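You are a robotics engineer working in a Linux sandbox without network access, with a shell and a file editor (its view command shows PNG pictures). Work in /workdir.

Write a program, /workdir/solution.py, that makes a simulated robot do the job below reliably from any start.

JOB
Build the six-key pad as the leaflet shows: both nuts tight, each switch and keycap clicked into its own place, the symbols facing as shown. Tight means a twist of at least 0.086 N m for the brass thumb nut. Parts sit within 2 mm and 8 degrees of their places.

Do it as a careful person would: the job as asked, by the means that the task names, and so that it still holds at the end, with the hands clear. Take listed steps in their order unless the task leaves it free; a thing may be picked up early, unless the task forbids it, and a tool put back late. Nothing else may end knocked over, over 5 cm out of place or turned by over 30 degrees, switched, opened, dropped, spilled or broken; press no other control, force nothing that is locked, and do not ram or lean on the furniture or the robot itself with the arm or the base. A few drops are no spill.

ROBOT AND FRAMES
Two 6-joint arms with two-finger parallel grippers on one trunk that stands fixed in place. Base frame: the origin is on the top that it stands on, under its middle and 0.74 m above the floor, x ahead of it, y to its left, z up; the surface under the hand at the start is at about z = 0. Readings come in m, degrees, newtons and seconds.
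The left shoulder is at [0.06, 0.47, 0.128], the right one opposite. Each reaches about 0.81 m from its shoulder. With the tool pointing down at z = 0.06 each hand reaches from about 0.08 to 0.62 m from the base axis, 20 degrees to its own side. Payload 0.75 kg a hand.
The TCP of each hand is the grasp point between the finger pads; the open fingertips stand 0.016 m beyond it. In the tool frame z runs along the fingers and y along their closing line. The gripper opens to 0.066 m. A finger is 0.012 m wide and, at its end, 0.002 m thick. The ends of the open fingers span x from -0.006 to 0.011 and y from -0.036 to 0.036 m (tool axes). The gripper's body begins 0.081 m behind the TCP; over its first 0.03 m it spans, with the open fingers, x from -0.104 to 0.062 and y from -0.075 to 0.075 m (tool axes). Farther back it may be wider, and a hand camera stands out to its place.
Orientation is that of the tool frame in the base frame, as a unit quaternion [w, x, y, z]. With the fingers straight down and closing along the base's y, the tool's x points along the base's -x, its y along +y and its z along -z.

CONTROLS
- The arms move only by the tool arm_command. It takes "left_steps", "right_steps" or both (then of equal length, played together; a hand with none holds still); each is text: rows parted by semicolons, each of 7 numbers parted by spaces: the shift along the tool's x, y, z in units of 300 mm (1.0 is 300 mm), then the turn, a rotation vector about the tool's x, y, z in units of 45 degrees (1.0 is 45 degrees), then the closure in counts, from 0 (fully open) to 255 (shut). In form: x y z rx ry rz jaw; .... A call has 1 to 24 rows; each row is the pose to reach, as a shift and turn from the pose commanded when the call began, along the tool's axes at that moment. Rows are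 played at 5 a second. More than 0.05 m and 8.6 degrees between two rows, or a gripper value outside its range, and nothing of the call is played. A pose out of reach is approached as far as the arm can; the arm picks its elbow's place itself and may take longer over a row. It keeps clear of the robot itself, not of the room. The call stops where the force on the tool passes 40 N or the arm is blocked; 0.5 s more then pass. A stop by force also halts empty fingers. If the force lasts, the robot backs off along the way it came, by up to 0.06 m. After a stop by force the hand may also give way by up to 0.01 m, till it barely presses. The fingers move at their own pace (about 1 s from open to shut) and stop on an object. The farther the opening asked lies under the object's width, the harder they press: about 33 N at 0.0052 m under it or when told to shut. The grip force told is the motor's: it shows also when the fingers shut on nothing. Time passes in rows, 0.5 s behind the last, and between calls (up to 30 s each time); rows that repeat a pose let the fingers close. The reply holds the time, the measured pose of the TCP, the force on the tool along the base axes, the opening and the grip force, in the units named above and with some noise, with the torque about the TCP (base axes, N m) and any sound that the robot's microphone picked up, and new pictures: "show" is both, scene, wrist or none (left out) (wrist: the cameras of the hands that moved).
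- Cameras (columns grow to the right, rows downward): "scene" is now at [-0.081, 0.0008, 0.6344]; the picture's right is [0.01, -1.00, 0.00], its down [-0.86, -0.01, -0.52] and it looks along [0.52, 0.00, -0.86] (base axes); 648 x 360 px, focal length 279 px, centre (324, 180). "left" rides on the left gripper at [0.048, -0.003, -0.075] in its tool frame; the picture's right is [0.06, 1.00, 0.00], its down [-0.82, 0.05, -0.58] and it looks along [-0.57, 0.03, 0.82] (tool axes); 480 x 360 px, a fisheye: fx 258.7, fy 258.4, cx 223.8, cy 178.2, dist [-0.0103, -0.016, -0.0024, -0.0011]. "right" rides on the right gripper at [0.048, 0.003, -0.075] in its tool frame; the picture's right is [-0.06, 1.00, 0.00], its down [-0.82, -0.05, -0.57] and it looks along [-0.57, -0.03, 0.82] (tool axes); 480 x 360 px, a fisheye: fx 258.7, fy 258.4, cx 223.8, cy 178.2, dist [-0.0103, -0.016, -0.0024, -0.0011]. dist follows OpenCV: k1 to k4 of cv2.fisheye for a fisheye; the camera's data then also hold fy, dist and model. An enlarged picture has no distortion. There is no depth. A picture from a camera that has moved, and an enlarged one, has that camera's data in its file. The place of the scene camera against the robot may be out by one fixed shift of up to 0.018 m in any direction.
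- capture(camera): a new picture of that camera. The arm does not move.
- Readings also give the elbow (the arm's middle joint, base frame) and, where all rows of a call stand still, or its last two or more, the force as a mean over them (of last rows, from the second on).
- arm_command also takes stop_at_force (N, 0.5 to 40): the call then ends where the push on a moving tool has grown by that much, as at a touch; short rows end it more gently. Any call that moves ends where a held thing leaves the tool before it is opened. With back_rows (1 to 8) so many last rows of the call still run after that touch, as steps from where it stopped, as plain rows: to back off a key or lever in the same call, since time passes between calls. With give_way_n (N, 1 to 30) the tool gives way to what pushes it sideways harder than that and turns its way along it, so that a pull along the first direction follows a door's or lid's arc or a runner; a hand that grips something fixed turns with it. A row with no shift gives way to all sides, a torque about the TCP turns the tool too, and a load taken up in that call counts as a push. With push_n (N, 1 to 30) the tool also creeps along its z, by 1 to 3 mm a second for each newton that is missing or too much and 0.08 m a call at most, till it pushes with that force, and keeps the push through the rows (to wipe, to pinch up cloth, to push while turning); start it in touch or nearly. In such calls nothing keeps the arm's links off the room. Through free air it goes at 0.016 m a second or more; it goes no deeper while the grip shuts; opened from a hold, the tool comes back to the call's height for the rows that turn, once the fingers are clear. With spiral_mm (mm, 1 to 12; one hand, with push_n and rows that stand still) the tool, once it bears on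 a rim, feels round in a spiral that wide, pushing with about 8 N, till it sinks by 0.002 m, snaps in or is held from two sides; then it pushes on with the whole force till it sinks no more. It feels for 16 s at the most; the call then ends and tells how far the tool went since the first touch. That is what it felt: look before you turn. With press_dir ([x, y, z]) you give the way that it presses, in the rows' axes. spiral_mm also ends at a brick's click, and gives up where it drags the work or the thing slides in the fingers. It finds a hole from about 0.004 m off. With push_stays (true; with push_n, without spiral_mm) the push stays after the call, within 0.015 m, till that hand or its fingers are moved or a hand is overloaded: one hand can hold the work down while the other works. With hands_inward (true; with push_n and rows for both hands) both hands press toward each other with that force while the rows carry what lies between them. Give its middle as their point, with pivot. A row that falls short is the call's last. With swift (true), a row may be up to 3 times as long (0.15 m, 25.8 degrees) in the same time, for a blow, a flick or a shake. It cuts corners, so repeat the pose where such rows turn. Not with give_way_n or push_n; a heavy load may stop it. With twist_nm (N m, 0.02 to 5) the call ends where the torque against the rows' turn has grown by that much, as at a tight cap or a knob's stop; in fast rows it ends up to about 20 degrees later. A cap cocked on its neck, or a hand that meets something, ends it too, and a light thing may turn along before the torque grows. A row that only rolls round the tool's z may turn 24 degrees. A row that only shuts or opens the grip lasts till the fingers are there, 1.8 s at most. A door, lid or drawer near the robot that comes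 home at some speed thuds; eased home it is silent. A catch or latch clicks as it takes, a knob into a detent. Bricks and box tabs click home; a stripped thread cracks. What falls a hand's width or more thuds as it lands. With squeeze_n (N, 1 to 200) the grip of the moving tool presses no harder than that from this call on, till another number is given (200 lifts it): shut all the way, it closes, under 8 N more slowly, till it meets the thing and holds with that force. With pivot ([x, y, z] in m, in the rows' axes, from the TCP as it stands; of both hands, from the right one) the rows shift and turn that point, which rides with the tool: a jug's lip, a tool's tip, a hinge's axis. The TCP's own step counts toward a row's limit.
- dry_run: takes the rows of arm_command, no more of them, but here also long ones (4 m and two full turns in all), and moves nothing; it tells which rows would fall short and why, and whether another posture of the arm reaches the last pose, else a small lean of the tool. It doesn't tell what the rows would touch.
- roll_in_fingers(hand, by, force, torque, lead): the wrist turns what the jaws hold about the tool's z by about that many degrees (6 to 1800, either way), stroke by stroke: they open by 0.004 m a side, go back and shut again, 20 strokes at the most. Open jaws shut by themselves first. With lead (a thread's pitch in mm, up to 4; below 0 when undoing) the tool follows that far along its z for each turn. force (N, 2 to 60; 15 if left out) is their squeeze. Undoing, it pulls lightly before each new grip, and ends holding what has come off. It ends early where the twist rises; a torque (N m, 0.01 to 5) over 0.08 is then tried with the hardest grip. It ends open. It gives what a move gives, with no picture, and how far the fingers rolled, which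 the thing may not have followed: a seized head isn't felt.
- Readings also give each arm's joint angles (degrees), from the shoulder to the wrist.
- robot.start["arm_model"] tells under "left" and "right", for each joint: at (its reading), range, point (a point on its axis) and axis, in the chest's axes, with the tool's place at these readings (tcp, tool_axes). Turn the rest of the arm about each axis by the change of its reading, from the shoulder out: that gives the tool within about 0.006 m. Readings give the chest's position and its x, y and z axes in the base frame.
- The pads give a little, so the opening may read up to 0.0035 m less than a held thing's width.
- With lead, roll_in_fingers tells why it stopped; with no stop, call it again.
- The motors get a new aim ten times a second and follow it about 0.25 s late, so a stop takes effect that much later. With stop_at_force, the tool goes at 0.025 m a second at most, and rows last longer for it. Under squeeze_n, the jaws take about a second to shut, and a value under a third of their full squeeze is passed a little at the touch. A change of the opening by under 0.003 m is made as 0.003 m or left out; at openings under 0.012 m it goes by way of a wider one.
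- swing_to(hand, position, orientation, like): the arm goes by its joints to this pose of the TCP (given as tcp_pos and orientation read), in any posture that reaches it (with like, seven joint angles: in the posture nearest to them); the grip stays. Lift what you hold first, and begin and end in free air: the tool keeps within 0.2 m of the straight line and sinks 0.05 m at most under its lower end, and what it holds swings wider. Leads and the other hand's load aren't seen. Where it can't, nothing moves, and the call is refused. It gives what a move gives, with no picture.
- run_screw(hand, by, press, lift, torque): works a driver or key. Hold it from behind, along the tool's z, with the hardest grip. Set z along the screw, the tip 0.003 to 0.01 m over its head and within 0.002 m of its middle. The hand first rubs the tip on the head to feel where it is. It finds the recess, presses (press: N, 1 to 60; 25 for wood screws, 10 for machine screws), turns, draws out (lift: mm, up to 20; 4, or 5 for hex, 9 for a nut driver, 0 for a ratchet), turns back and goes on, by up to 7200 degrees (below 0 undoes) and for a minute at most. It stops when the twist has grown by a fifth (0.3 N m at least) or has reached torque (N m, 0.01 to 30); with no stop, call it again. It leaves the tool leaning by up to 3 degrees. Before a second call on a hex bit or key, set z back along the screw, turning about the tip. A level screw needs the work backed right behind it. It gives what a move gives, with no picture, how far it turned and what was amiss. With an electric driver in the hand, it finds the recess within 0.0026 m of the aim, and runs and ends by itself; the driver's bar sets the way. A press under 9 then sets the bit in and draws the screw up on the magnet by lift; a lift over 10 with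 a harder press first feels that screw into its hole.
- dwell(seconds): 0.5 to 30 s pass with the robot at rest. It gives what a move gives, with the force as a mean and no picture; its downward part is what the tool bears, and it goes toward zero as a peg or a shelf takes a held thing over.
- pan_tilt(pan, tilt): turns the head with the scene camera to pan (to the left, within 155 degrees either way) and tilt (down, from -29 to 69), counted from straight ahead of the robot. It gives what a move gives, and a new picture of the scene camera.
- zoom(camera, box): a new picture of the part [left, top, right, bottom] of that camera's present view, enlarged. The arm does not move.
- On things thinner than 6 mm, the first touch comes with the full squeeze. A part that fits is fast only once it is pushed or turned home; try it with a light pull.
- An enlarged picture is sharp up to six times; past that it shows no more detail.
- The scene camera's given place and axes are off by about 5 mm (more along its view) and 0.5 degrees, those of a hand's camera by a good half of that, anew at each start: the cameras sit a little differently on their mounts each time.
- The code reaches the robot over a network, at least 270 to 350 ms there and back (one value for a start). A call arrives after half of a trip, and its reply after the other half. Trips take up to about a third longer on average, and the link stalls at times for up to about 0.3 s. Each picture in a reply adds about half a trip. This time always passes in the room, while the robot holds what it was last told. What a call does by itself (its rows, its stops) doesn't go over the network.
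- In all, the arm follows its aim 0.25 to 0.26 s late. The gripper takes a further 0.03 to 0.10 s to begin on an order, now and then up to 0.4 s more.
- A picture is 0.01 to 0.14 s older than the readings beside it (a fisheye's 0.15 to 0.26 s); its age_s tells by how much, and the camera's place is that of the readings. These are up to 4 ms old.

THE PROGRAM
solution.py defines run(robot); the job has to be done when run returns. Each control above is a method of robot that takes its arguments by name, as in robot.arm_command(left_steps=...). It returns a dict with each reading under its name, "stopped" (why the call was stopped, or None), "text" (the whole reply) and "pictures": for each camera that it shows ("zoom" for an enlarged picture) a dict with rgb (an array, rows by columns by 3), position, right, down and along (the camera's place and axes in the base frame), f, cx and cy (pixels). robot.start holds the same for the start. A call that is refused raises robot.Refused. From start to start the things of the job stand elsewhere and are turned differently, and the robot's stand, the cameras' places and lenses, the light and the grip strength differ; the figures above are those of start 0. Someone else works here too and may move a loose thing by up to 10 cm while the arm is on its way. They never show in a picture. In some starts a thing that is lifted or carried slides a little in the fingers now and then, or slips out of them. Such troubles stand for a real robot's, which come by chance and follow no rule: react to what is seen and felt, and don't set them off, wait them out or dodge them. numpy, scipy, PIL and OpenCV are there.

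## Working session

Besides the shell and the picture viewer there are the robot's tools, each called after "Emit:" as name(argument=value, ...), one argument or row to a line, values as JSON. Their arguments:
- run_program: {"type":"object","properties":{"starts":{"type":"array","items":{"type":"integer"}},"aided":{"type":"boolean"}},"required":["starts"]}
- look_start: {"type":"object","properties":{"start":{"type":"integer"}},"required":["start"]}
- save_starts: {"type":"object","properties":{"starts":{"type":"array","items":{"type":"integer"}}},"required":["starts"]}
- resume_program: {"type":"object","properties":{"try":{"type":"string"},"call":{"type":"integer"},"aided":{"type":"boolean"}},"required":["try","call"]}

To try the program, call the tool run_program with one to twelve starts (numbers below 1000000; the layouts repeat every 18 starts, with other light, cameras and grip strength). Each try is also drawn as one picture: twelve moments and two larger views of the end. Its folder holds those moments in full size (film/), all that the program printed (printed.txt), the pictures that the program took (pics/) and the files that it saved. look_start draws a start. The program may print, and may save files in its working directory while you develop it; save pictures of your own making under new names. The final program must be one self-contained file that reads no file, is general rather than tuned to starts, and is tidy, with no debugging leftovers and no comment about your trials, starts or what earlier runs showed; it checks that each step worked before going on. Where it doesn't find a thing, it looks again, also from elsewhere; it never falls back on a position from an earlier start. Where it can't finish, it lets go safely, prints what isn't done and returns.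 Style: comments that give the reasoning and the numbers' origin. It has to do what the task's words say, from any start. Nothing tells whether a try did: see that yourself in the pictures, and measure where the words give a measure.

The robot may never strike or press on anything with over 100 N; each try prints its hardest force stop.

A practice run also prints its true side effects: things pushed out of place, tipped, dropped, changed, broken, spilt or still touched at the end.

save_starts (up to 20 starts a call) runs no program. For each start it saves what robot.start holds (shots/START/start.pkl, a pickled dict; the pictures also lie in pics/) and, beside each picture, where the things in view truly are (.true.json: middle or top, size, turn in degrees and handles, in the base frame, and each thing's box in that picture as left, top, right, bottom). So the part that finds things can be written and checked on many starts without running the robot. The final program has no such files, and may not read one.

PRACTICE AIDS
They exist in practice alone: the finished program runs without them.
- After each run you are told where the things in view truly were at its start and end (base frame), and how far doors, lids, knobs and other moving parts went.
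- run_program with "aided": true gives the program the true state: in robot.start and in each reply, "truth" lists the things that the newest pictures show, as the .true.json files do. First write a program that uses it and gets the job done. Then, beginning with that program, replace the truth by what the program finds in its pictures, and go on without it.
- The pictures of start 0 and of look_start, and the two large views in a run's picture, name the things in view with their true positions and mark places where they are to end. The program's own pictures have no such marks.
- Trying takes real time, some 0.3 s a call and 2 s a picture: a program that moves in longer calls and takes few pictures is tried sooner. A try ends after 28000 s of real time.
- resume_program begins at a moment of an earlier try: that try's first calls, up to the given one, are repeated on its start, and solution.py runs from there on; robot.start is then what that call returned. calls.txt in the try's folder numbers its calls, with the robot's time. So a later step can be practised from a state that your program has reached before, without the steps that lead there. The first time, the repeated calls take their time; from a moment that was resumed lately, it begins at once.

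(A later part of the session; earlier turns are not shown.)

```bash
cd /workdir; ls; wc -l src/*.py dev/*.py; cat solution.py
```

```text
dev
mont.py
pics
runs
shots
solution.py
src
start0
    95 src/a_geometry.py
   252 src/b_shapes.py
   220 src/c_vision.py
    70 src/d_arm.py
   189 src/e_things.py
   285 src/f_survey.py
   320 src/g_hand.py
   201 src/h_plan.py
   137 src/i_sight.py
   166 src/j_skills.py
   206 src/k_job.py
    19 dev/a1.py
    22 dev/a2.py
    42 dev/a3.py
    48 dev/a4.py
    34 dev/a5.py
    24 dev/a6.py
    14 dev/a7.py
    21 dev/b1.py
     9 dev/b2.py
    35 dev/b3.py
    13 dev/b4.py
    43 dev/b5.py
    52 dev/b6.py
    43 dev/b7.py
    18 dev/b8.py
    18 dev/b9.py
    10 dev/c1.py
    22 dev/c2.py
    15 dev/c3.py
     8 dev/c4.py
     9 dev/c5.py
    53 dev/dv.py
   108 dev/exp.py
   238 dev/hand_old.py
    25 dev/harness.py
    78 dev/lib0.py
    64 dev/mock.py
    19 dev/p1.py
    37 dev/p2.py
    13 dev/p3.py
     7 dev/s1.py
    20 dev/s10.py
    25 dev/s11.py
     7 dev/s12.py
    12 dev/s13.py
     5 dev/s2.py
    10 dev/s3.py
     6 dev/s4.py
     8 dev/s5.py
    25 dev/s6.py
    11 dev/s7.py
    32 dev/s8.py
    17 dev/s9.py
    13 dev/survey_capture.py
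     9 dev/sv.py
    91 dev/trial.py
   156 dev/vis0.py
  3749 total
import sys; sys.path.insert(0,'/workdir/dev')
import trial
def run(robot): trial.main(robot)
```

```bash
cd /workdir; cat src/a_geometry.py src/b_shapes.py
```

```text
import copy
from collections import Counter
from contextlib import suppress
from functools import partial
from itertools import islice, product

import cv2
import numpy as np
from scipy.optimize import linear_sum_assignment
from scipy.spatial import ConvexHull
from scipy.spatial.transform import Rotation

MM = 1e-3
DEG = np.pi / 180


# ---------------------------------------------------------------- poses (4 x 4, metres)

def pose(R=None, p=None):
    T = np.eye(4)
    if R is not None:
        T[:3, :3] = R
    if p is not None:
        T[:3, 3] = p
    return T


def shift(x=0.0, y=0.0, z=0.0):
    return pose(p=(x, y, z))


def rotation(vector):
    return cv2.Rodrigues(np.array(vector, float))[0]


def turn(axis, degrees):
    return pose(rotation(np.eye(3)["xyz".index(axis)] * degrees * DEG))


def swivel(T, degrees):
    """A pose turned about the vertical through its own origin."""
    return pose(turn("z", degrees)[:3, :3] @ T[:3, :3], T[:3, 3])


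def flat(T):
    """A pose laid level on the table."""
    return shift(*T[:2, 3]) @ turn("z", bearing(T[:3, 0]))


def inverse(T):
    return pose(T[:3, :3].T, -T[:3, :3].T @ T[:3, 3])


def apply(T, points):
    return np.asarray(points) @ T[:3, :3].T + T[:3, 3]


def from_vector(x):
    """Pose from a shift and a rotation vector."""
    return pose(rotation(x[3:]), x[:3])


def to_vector(T):
    return np.r_[T[:3, 3], Rotation.from_matrix(T[:3, :3]).as_rotvec()]


def distance(A, B):
    return float(np.linalg.norm(A[:3, 3] - B[:3, 3]))


def angle(A, B):
    """Degrees between the orientations of two poses."""
    return float(np.arccos(np.clip((np.trace(A[:3, :3].T @ B[:3, :3]) - 1) / 2, -1, 1)) / DEG)


def tilt(T):
    """Degrees between a pose's z axis and the vertical."""
    return float(np.arccos(np.clip(T[2, 2], -1, 1)) / DEG)


def bearing(v):
    return float(np.arctan2(v[1], v[0]) / DEG)


def wrap(degrees, period=360):
    return (degrees + period / 2) % period - period / 2


def unit(v):
    return v / (np.linalg.norm(v, axis=-1, keepdims=True) + 1e-12)


def nearest_rotation(M):
    u, _, vt = np.linalg.svd(M)
    return u @ vt
from a_geometry import *


# ---------------------------------------------------------------- wire models

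def rect(w, d, z, x=0.0, y=0.0):
    return np.array([[x + w / 2, y + d / 2, z], [x - w / 2, y + d / 2, z],
                     [x - w / 2, y - d / 2, z], [x + w / 2, y - d / 2, z]])


def ring(r, z, x=0.0, y=0.0, n=24):
    a = np.arange(n) * 2 * np.pi / n
    return np.c_[x + r * np.cos(a), y + r * np.sin(a), np.full(n, z)]


class Shape:
    """What a camera can see of a thing: straight edges, and convex solids that hide edges.

    Built in millimetres, kept in metres. An edge is a row of its two ends and, on a round
    wall, the normals of the two facets beside it: such an edge shows only on the outline.
    """

    def __init__(self):
        self.edges = np.zeros((0, 12))
        self.solids, self.hulls = [], []      # each solid's planes, and its corners
        self.corners = np.zeros((0, 3))

    @property
    def radius(self):
        return np.linalg.norm(self.edges[:, :3], axis=1).max()

    def line(self, a, b, normals=(0,) * 6):
        self.edges = np.r_[self.edges, [np.r_[np.multiply(a, MM), np.multiply(b, MM), normals]]]
        return self

    def loop(self, points):
        for a, b in zip(points, np.roll(points, -1, 0)):
            self.line(a, b)
        return self

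    def solid(self, *outlines):
        points = np.concatenate(outlines) * MM
        self.solids.append(np.unique(ConvexHull(points).equations.round(7), axis=0))
        self.hulls.append(points)
        self.corners = np.r_[self.corners, points]
        return self

    def prism(self, low, high, smooth=False, loops=(True, True)):
        self.solid(low, high)
        for outline, drawn in zip((low, high), loops):
            if drawn:
                self.loop(outline)
        n = unit(np.cross(np.roll(low, -1, 0) - low, high - low))
        for i in range(len(low)):
            self.line(low[i], high[i], np.r_[n[i - 1], n[i]] if smooth else (0,) * 6)
        return self

    def box(self, w, d, bottom, top, x=0.0, y=0.0, loops=(True, True)):
        return self.prism(rect(w, d, bottom, x, y), rect(w, d, top, x, y), loops=loops)

    def add(self, other, T=np.eye(4), edges=True):
        """Joins another shape at pose T; without its edges it only hides things."""
        R = T[:3, :3]
        if edges:
            e = other.edges
            moved = np.c_[apply(T, e[:, :3]), apply(T, e[:, 3:6]), e[:, 6:9] @ R.T, e[:, 9:] @ R.T]
            self.edges = np.r_[self.edges, moved]
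            self.corners = np.r_[self.corners, apply(T, other.corners)]
        self.solids += [planes @ inverse(T) for planes in other.solids]
        return self

    def hides(self, points, eye):
        """Which of the points are hidden from the eye (both in the shape's frame)."""
        hidden = np.zeros(len(points), bool)
        for planes in self.solids:
            # Clip each line of sight against the solid, shrunk so that its own edges stay out.
            depth = points @ planes[:, :3].T + planes[:, 3] + 0.06 * MM
            rate = (eye - points) @ planes[:, :3].T
            rate[np.abs(rate) < 1e-12] = 1e-12
            t = -depth / rate
            hidden |= np.where(rate < 0, t, 0).max(1).clip(0) < np.where(rate > 0, t, 1).min(1).clip(None, 1)
        return hidden

    def samples(self, step):
        """Points along all edges, no more than `step` apart."""
        return np.concatenate([np.linspace(a, b, int(np.linalg.norm(a - b) / step) + 2)[1:]
                               for a, b in zip(self.edges[:, :3], self.edges[:, 3:6])])

    def clearance(self, points):
        """How far each point stays outside the solids, at least; negative inside one."""
        return np.min([(points @ planes[:, :3].T + planes[:, 3]).max(1) for planes in self.solids], axis=0)


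# All sizes (mm) were measured by fitting these models to enlarged hand-camera pictures.
# The pad's frame: origin under the base's middle, x along the row of keys, orange stripe at -y.
STUD_X = (-75.0, 75.0)
KEY_X = tuple(19.0 * (i - 2.5) for i in range(6))
DECK_Z, SEAT_Z, STUD_TOP = 15.0, 19.0, 31.0
BOARD_THICK, PLATE_THICK, NUT_HEIGHT, CAP_HEIGHT = 1.6, 5.0, 12.0, 11.0
HOUSING_TOP, STEM_TOP = 6.65, 10.8
PLATE_TOP = SEAT_Z + BOARD_THICK + PLATE_THICK


def rounded(w, d, r, z):
    arc = ring(r, 0, n=16)
    return np.array([corner + arc[(4 * i + k) % 16]
                     for i, corner in enumerate(rect(w - 2 * r, d - 2 * r, z)) for k in range(5)])


def base_shape():
    foot, rim, deck = rounded(189.8, 83.9, 8, 1), rounded(189.8, 83.9, 8, 12), rounded(186.2, 80.1, 6.5, DECK_Z)
    s = Shape().solid(foot, rim, deck)
    # The chamfer's edges count only against the table: the near ones are faint and mislead.
    for i in range(len(rim)):
        wall, chamfer = (unit(np.cross(rim[i] - rim[i - 1], up)) for up in ((0, 0, 1), deck[i] - rim[i]))
        s.line(rim[i - 1], rim[i], np.r_[wall, chamfer]).line(deck[i - 1], deck[i], np.r_[chamfer, 0, 0, 1])
    for y in (-9, 9):
        s.box(120, 3.1, DECK_Z, 18.7, y=y)
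    for x in STUD_X:
        s.prism(ring(6.03, DECK_Z, x, n=6), ring(6.03, 18.9, x, n=6))
        s.prism(ring(2.05, SEAT_Z, x, n=12), ring(2.05, STUD_TOP - 1.1, x, n=12), True, (False, False))
        s.prism(ring(2.05, STUD_TOP - 1.1, x, n=12), ring(1.22, STUD_TOP, x, n=12), True, (False, True))
    return s.loop(rect(170.2, 5.15, DECK_Z + 0.05, y=-33.95))


def board_shape():
    top = BOARD_THICK
    s = Shape().solid(rect(170, 32, 0), rect(170, 32, top)).solid(rect(34, 20, 0, -43, 24), rect(34, 20, top, -43, 24))
    s.solid(rect(28, 13, top, -43, 27), rect(28, 13, 5, -43, 27))      # the socket and the chip on the tab
    s.solid(rect(110, 8, -1.8), rect(110, 8, 0))                       # the switches' sockets underneath
    outline = np.array([(85, 16), (-26, 16), (-26, 34), (-60, 34), (-60, 16), (-85, 16), (-85, -16), (85, -16)])
    for z in (0, top):
        s.loop(np.c_[outline, np.full(8, z)])
    for x in STUD_X + KEY_X:
        s.loop(ring(4.1, top, x, n=16)).loop(ring(2.3 if x in STUD_X else 2.16, top, x, n=16))
    return s


def plate_shape():
    top = PLATE_THICK
    s = Shape().box(170, 32, 0, top)
    for x in STUD_X:
        s.loop(ring(2.2, top, x, n=16))
    for x in KEY_X:
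        s.loop(rect(14.24, 14.24, top, x))
    return s


def nut_shape():
    s = Shape().prism(ring(8.9, 3), ring(8.9, NUT_HEIGHT), True).loop(ring(2.39, NUT_HEIGHT, n=16))
    return s.solid(ring(4, 0, n=8), ring(4, 3, n=8))


def plus(long, short, z):
    a, b = long / 2, short / 2
    return np.array([(x * c - y * s, x * s + y * c, z) for c, s in ((1, 0), (0, 1), (-1, 0), (0, -1))
                     for x, y in ((a, -b), (a, b), (b, b))])


def switch_shape():
    """Origin in the middle of the flange's underside, which comes to lie on the plate."""
    s = Shape().prism(ring(1.25, -7.9, n=12), ring(1.82, -4.9, n=12), True, (False, False))
    s.prism(rect(12.2, 12.2, -4.9), rect(13.95, 13.95, -3.05), loops=(True, False))
    s.box(13.95, 13.95, -3.05, 0, loops=(False, False)).box(15.5, 15.5, 0, 1.17)
    s.prism(rect(14.55, 14.55, 1.17), rect(13.46, 13.46, HOUSING_TOP), loops=(False, True))
    s.loop(rect(6.7, 6.7, HOUSING_TOP)).loop(plus(4, 1.35, STEM_TOP))
    for w, d in ((4, 1.35), (1.35, 4)):
        s.solid(rect(w, d, HOUSING_TOP), rect(w, d, STEM_TOP))
    return s


def triangle(back, point):
    return [(back, -3.7), (point, 0), (back, 3.7)]


def cap_shape(symbol):
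    s = Shape().prism(rect(18, 18, 0), rect(15.5, 15.5, CAP_HEIGHT))
    for outline in symbol:
        s.loop(np.c_[np.array(outline)[:, :2], np.full(len(outline), CAP_HEIGHT)])
    return s


SYMBOLS = {"white": [triangle(4.9, 0), triangle(0, -4.9)],
           "teal": [triangle(-3, 4.2)],
           "grey": [triangle(-4.9, 0), triangle(0, 4.9)],
           "orange": [rect(6.4, 6.4, 0)],
           "black": [rect(8.7, 2, 0)],
           "pink": [plus(8.6, 2, 0)]}


def tray_shape():
    s = Shape().box(134, 84, 0, 12)
    for x in (-46, 0, 46):
        s.loop(rect(14.4, 14.4, 12, x, -24)).loop(rect(14.4, 14.4, 12, x, 24))
    return s


def stand_shape():
    s = Shape().box(129, 50, 0, 3, loops=(False, True))
    for x in (-57.5, 57.5):
        s.box(7.7, 49.5, 3, 14, x, loops=(False, True))
    return s


def leaflet_shape():
    """An A3 card that leans back by 30 degrees; origin in the middle of its foot, x to its back."""
    face = np.array([(0, 211, 0), (0, -211, 0), (151, -211, 261.5), (151, 211, 261.5)])
    return Shape().loop(face).solid(face, face[:2] + (200, 0, 0))


# The tool's frame has its origin between the very ends of the fingers, as found by touching the table.

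def both_fingers(gap, *points):
    """Points of a finger (y outward from its pad) on both sides, at an opening of `gap` mm."""
    return [np.array([(x, side * (gap / 2 + y), z) for x, y, z in points]) for side in (-1, 1)]


def finger_shape(gap):
    """The fingers' outline near their tips, as the hand's camera sees it."""
    s = Shape()
    for front, outer, rear, knee, root in both_fingers(gap, (4.5, 0.17, 1.8), (4.5, 1.74, 1.8), (-4.82, -0.12, 0.06),
                                                       (9.73, 11.5, -22.5), (-15.7, 2.94, -29.5)):
        s.line(front, rear).line(front, outer).line(outer, knee).line(rear, root)
    return s


def finger_screen(gap):
    """What the fingers hide from the hand's camera, with about 0.4 mm to spare."""
    s = Shape()
    for points in both_fingers(gap, (5.7, -0.3, 0.4), (5.7, 2.1, 0.4), (-5.2, -0.5, 0.4), (-5.2, 2.5, 0.4),
                               (18, 27, -60), (18, 5, -60), (-33, 7, -75), (-33, 45, -75)):
        s.solid(points)
    for points in both_fingers(gap, (23, 8, -56), (23, 36, -56), (27, 8, -70), (27, 36, -70),
                               (-28, 8, -95), (-28, 50, -95)):
        s.solid(points)
    return s


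def finger_body():
    """Points on the hull of the finger at +y, with the jaws shut."""
    s = Shape()
    sections = [np.array([(front, inner, z), (rear, inner, z), (rear, outer, z), ((front + rear) / 2, outer, z),
                          (front, outer, z)])
                for z, rear, front, inner, outer in ((0, -5.5, 5.5, 0, 2), (-25, -15, 12, 2, 13), (-70, -33, 29, 6, 30))]
    tip = Shape().prism(sections[0], sections[1], loops=(True, False))
    return np.r_[tip.samples(2.5 * MM), s.prism(sections[1], sections[2]).samples(8 * MM)]


def gripper_body():
    """Points on the rail, the camera and the bracket opposite it."""
    s = Shape().box(68, 152, -122, -92, -2).box(34, 30, -112, -84, 47).box(80, 52, -145, -108, -70)
    return s.samples(12 * MM)
```

```bash
cd /workdir; cat src/c_vision.py src/d_arm.py
```

```text
from b_shapes import *


# ---------------------------------------------------------------- pictures and model fitting

class Picture:
    """A camera's picture with its lens; `pose` is the camera's pose in the robot's base frame."""

    def __init__(self, data):
        self.rgb = data["rgb"]
        self.height, self.width = self.rgb.shape[:2]
        axes = np.stack([data["right"], data["down"], data["along"]], 1)
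        self.pose = pose(nearest_rotation(axes), data["position"])
        self.focal = np.array([data["f"], data.get("fy", data["f"])])
        self.centre = np.array([data["cx"], data["cy"]]) - 0.5      # pixel middles count from 0.5
        self.fisheye = data.get("dist")
        self.smooth = cv2.GaussianBlur(self.rgb.astype(np.float32), (0, 0), 1.0)

    def around(self, point, radius):
        """The part of this picture that lies within `radius` (m) of a point."""
        middle, half = self.project(point)[0], radius / self.grain(point)
        (u0, v0), (u1, v1) = np.clip([middle - half, middle + half], 0, (self.width, self.height)).astype(int)
        part = copy.copy(self)
        part.rgb, part.smooth = self.rgb[v0:v1, u0:u1], self.smooth[v0:v1, u0:u1]
        part.height, part.width, part.centre = v1 - v0, u1 - u0, self.centre - (u0, v0)
        return part

    def grain(self, point):
        """Metres to a pixel at a point."""
        seen = apply(inverse(self.pose), point)
        return (seen[2] if self.fisheye is None else np.linalg.norm(seen)) / self.focal[0]

    def _bend(self, theta):
        return 1 + sum(k * theta ** (2 * i + 2) for i, k in enumerate(self.fisheye))

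    def pixels(self, points):
        """Where points, given in the camera's frame, show."""
        if self.fisheye is None:
            return points[:, :2] / np.maximum(points[:, 2:], 1e-4) * self.focal + self.centre
        r = np.hypot(points[:, :1], points[:, 1:2]) + 1e-12
        theta = np.arctan2(r, points[:, 2:])
        return points[:, :2] / r * theta * self._bend(theta) * self.focal + self.centre

    def rays(self, pixels):
        m = (np.atleast_2d(pixels) - self.centre) / self.focal
        if self.fisheye is None:
            return unit(np.c_[m, np.ones(len(m))])
        bent = theta = np.linalg.norm(m, axis=1, keepdims=True) + 1e-12
        for _ in range(6):
            theta = bent / self._bend(theta)
        return np.c_[m / bent * np.sin(theta), np.cos(theta)]

    def project(self, points):
        return self.pixels(apply(inverse(self.pose), np.atleast_2d(points)))

    def on_level(self, pixels, z):
        """Where the pixels' rays meet the level plane at height z."""
        rays = self.rays(pixels) @ self.pose[:3, :3].T
        return self.pose[:3, 3] + rays * ((z - self.pose[2, 3]) / np.minimum(rays[:, 2:], -1e-3))

    def inside(self, pixels, margin=3):
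        return ((pixels > margin) & (pixels < np.array([self.width, self.height]) - 1 - margin)).all(1)


class Outline:
    """Points every few pixels along the edges of a shape at pose T that a picture shows."""

    def __init__(self, picture, shape, T, step=5.0, screen=None, clip=True):
        view = inverse(picture.pose) @ T
        eye, e = inverse(view)[:3, 3], shape.edges
        sight = eye - e[:, :3]
        sides = (e[:, 6:9] * sight).sum(1) * (e[:, 9:] * sight).sum(1)
        a, b = apply(view, e[:, :3]), apply(view, e[:, 3:6])
        length = np.linalg.norm(picture.pixels(a) - picture.pixels(b), axis=1).clip(0, 3000)
        # Carrying the remainder from edge to edge samples a ring of short edges evenly, too.
        reach = np.cumsum(np.where(sides <= 0, length, 0))
        at = np.arange(step / 2, reach[-1], step)
        i = np.searchsorted(reach, at)
        along = e[i, 3:6] - e[i, :3]
        points = e[i, 3:6] - along * ((reach[i] - at) / length[i])[:, None]
        seen = apply(view, points)
        keep = (seen[:, 2] > 0.01) & (picture.inside(picture.pixels(seen)) | (not clip))
        keep[keep] = ~shape.hides(points[keep], eye)
        if screen is not None:
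            keep[keep] = ~screen.hides(apply(T, points[keep]), picture.pose[:3, 3])
        self.picture, self.points, self.edge = picture, points[keep], i[keep]
        self.pixels = picture.pixels(seen[keep])
        self.tangents = unit(picture.pixels(apply(view, self.points + unit(along[keep]) * 1e-4)) - self.pixels)
        self.normals = self.tangents[:, ::-1] * (-1, 1)

    def match(self, radius):
        """Finds the picture's edge across each point, within `radius` pixels."""
        offsets = np.arange(-radius - 1, radius + 1.01, 0.5)
        profile = 0
        for slide in (-1.5, 0, 1.5):
            at = (self.pixels + self.tangents * slide)[:, None] + self.normals[:, None] * offsets[:, None]
            profile = profile + cv2.remap(self.picture.smooth, at.astype(np.float32), None, cv2.INTER_LINEAR,
                                          borderMode=cv2.BORDER_REPLICATE) / 3
        # The grain grows with the root of the brightness, so slopes are judged against that.
        profile = profile * 4 / np.sqrt(profile.mean(1, keepdims=True) + 8)
        slope = np.linalg.norm(profile[:, 2:] - profile[:, :-2], axis=2)
        before, here, after, offsets = slope[:, :-2], slope[:, 1:-1], slope[:, 2:], offsets[2:-2]
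        merit = ((here >= before) & (here >= after)) * here / (here + 3) * np.exp(-0.8 * (offsets / radius) ** 2)
        best = np.arange(len(merit)), merit.argmax(1)
        a, b, c = before[best], here[best], after[best]
        offset = offsets[best[1]] + 0.5 * np.clip(0.5 * (a - c) / np.minimum(a - 2 * b + c, -1e-6), -1, 1)
        self.found = self.pixels + self.normals * offset[:, None]
        self.weights = (merit[best] > 0) * (b > 0.8) * (b / (b + 2)) ** 2      # 0.8: the grain's slope

    def misfit(self, T):
        """Distances (pixels) to the found edges at pose T, and their change with a step of T."""
        view = inverse(self.picture.pose) @ T
        seen = apply(view, self.points)
        pixels = self.picture.pixels(seen)
        pull = np.stack([((self.picture.pixels(seen + axis * 1e-6) - pixels) * self.normals).sum(1) / 1e-6
                         for axis in view[:3, :3].T], 1)
        return ((self.found - pixels) * self.normals).sum(1), np.c_[pull, np.cross(self.points, pull)]


class Fit:
    """A fitted pose, the share of the model's edges that the pictures confirm, and its information."""

    def __init__(self, T, share=0.0, count=0, information=np.zeros((6, 6))):
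        self.pose, self.share, self.count, self.information = T, share, count, information


def near(metres, degrees):
    """A prior: the pose is about as guessed. Priors give misfits in standard deviations."""
    return lambda guess, T: to_vector(inverse(guess) @ T) / ((metres,) * 3 + (degrees * DEG,) * 3)


def resting(metres, degrees):
    """A prior: height and tilt are about as guessed, place and turn on the table are free."""
    return lambda guess, T: np.r_[(T[:3, 3] - guess[:3, 3]) / (0.3, 0.3, metres),
                                  np.cross(T[2, :3], guess[2, :3]) / (degrees * DEG)]


def refine(picture, shape, T, prior, radii=(5, 3, 2, 2), screen=None):
    """Moves a shape from pose T till its edges lie on the picture's; prior(T) holds it back."""
    step = np.clip(shape.radius / picture.grain(T[:3, 3]) / 8, 2, 5)
    for radius in radii:
        outline = Outline(picture, shape, T, step, screen)
        if len(outline.points) < 12:
            return Fit(T)
        outline.match(radius)
        found, known = outline.weights, prior(T)
        slope = np.stack([(prior(T @ from_vector(step * 1e-6)) - known) / 1e-6 for step in np.eye(6)], 1)
        for width in (0.5, 0.3, 0.2, 0.2):
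            misfit, J = outline.misfit(T)
            # Neighbouring points share their errors, so ten of them count as one of 1 px.
            weights = 0.1 * found / (1 + (misfit / max(0.5, radius * width)) ** 2)
            information = J.T @ (J * weights[:, None])
            T = T @ from_vector(np.linalg.solve(information + slope.T @ slope + np.eye(6),
                                                J.T @ (misfit * weights) - slope.T @ prior(T)))
    return Fit(T, float(np.mean((np.abs(misfit) < 1) * np.minimum(1, found / 0.4))), len(found), information)


class EdgeMap:
    """A shrunken picture's edge strength in eight directions, to try many poses quickly."""

    def __init__(self, picture, shrink, reach, blind=None):
        self.picture, self.shrink, self.reach = picture, shrink, int(np.ceil(reach / shrink))
        size = round(picture.width / shrink), round(picture.height / shrink)
        self.scale = np.divide(size, (picture.width, picture.height))
        small = cv2.resize(picture.rgb.astype(np.float32), size, interpolation=cv2.INTER_AREA)
        small = cv2.GaussianBlur(8 * np.sqrt(small + 8), (0, 0), 0.8)
        gx, gy = cv2.Sobel(small, -1, 1, 0) / 8, cv2.Sobel(small, -1, 0, 1) / 8
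        xx, xy, yy = (gx * gx).sum(2), (gx * gy).sum(2), (gy * gy).sum(2)
        strength = np.sqrt(xx + yy)
        if blind is not None:
            strength *= 1 - cv2.resize(blind, size, interpolation=cv2.INTER_NEAREST)
        self.pad = 2 * self.reach + 1
        self.maps = []
        for a in np.arange(8) * np.pi / 4:
            agree = ((xx - yy) * np.cos(a) + 2 * xy * np.sin(a)) / (xx + yy + 1e-6)
            merit = np.maximum(agree, 0) ** 2 * strength ** 2 / (strength ** 2 + 2.0 ** 2)
            self.maps.append(np.pad(merit.astype(np.float32), self.pad, constant_values=0.1))

    def slide(self, shape, T, screen=None):
        """The best merit of the shape's outline when slid over the picture, and the pose for it."""
        outline = Outline(self.picture, shape, T, 2.5 * self.shrink, screen, clip=False)
        r = self.reach
        at = np.round((outline.pixels + 0.5) * self.scale - 0.5).astype(int) + self.pad
        near = ((at >= r) & (at < np.array(self.maps[0].shape[::-1]) - r)).all(1)
        if near.sum() < 8:
            return 0.0, T
        bins = np.round(np.arctan2(outline.normals[:, 1], outline.normals[:, 0]) / (np.pi / 8)).astype(int) % 8
        total = sum(self.maps[k][v - r:v + r + 1, u - r:u + r + 1] for (u, v), k in zip(at[near], bins[near]))
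        v, u = np.unravel_index(total.argmax(), total.shape)
        middle = apply(inverse(self.picture.pose) @ T, outline.points[near].mean(0))
        ray = self.picture.rays(self.picture.pixels(middle[None]) + (np.array([u, v]) - r) / self.scale)[0]
        step = self.picture.pose[:3, :3] @ (ray * middle[2] / ray[2] - middle)
        return float(total.max() / (near.sum() + 5)), shift(*step) @ T


def search(picture, shape, guesses, reach, detail, prior, screen=None, tries=3):
    """The best fit that starts within `reach` (m) of one of the guessed poses.

    `detail` (m) is how far a guess's outline may be off in form; it sets the coarseness.
    """
    grain = picture.grain(guesses[0][:3, 3])
    shrink = max(1.0, detail / grain)
    edges = EdgeMap(picture, shrink, reach / grain)
    ranked = sorted(((*edges.slide(shape, guess, screen), guess) for guess in guesses), key=lambda found: -found[0])
    radii = [r for r in (16, 10, 6, 4) if r < 3.5 * shrink] + [3, 2, 2]
    return max((refine(picture, shape, T, partial(prior, guess), radii, screen) for _, T, guess in ranked[:tries]),
               key=lambda fit: fit.share)


def search_closely(picture, shape, guesses, reach, detail, prior, screen=None, tries=3):
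    """A search, and a finer one around its result: close parallel edges easily catch a fit."""
    fit = search(picture, shape, guesses, reach, detail, prior, screen, tries)
    guess = min(guesses, key=lambda T: angle(T, fit.pose))
    grain = picture.grain(fit.pose[:3, 3])
    step = 4 * grain / shape.radius         # moves the outline by about four pixels
    sight = fit.pose[:3, 3] - picture.pose[:3, 3]
    nearby = [fit.pose] + [shift(*sight * s) @ fit.pose for s in (-step, step)]
    nearby += [fit.pose @ pose(rotation(axis * s)) for axis in np.eye(3) for s in (-step, step)]
    finer = search(picture, shape, nearby, 16 * grain, 2.5 * grain, lambda _, T: prior(guess, T), screen)
    return max(fit, finer, key=lambda found: found.share)
from c_vision import *


# ---------------------------------------------------------------- the arm's geometry and its errors

JOINTS = [0, 1, 3, 4, 5, 6]             # the third of the seven readings is no joint
GIVE = np.array([0, 0.134, 0.118, 0, 0, 0])     # degrees that shoulder and elbow yield to 1 N m
DOWN = pose(np.diag([-1.0, 1.0, -1.0]))  # fingers down, camera looking along the base's x


def reading(reply, side):
    w, x, y, z = reply[side + "_orientation"]
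    return pose(Rotation.from_quat([x, y, z, w]).as_matrix(), reply[side + "_tcp_pos"])


class Chain:
    """An arm's kinematics from robot.start["arm_model"]; joint angles are in degrees."""

    def __init__(self, start, side):
        model, chest = start["arm_model"][side], np.array(start["chest position"])
        self.at = np.array(model["at"])[JOINTS]
        self.limits = np.array(model["range"])[JOINTS]
        self.points = np.array(model["point"])[JOINTS] + chest
        self.axes = unit(np.array(model["axis"])[JOINTS])
        self.home = pose(nearest_rotation(np.array(model["tool_axes"]).T), np.array(model["tcp"]) + chest)
        self.offsets, self.mount, self.flange = np.zeros(6), np.eye(4), np.eye(4)

    def frames(self, q):
        """The tool's pose, and a point on each joint's axis and that axis."""
        T, points, axes = self.mount, [], []
        for axis, point, a in zip(self.axes, self.points, (q + self.offsets - self.at) * DEG):
            points.append(T[:3, :3] @ point + T[:3, 3])
            axes.append(T[:3, :3] @ axis)
            R = rotation(axis * a)
            T = T @ pose(R, point - R @ point)
        return T @ self.home @ self.flange, np.array(points), np.array(axes)

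    def tool(self, q):
        return self.frames(q)[0]

    def jacobian(self, q):
        T, points, axes = self.frames(q)
        return T, np.r_[np.cross(axes, T[:3, 3] - points).T, axes.T] * DEG

    def solve(self, goal, q):
        """The joint angles near q for a pose, or None."""
        for _ in range(25):
            T, J = self.jacobian(q)
            miss = np.r_[goal[:3, 3] - T[:3, 3], to_vector(goal @ inverse(T))[3:]]
            if np.abs(miss).max() < 2e-6:
                return q
            step = np.linalg.solve(J.T @ J + 1e-10 * np.eye(6), J.T @ miss)
            q = q + step * min(1, 25 / np.abs(step).max())
        return None

    def loads(self, q):
        """Gravity's torque on each joint (N m), with guessed link masses."""
        T, points, axes = self.frames(q)
        middles = np.r_[(points[1:5] + points[2:6]) / 2, [apply(T, (0, 0, -0.09))]]
        weights = np.outer((0.8, 0.4, 0.35, 0.3, 0.6), (0, 0, -9.81))
        return np.array([np.cross(middles[max(j - 1, 0):] - points[j], weights[max(j - 1, 0):]).sum(0) @ axes[j]
                         for j in range(6)])

    def slack(self, q):
        """How far each joint sags under its order, and how far friction lets it trail (degrees).

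        Both were fitted to the readings after some 250 free moves.
        """
        load = self.loads(q)
        return load * GIVE, (0.1, 0.1, 0.08, 0.18, 0.2, 0.18) + np.abs(load) * (0, 0.09, 0.08, 0, 0, 0)
```

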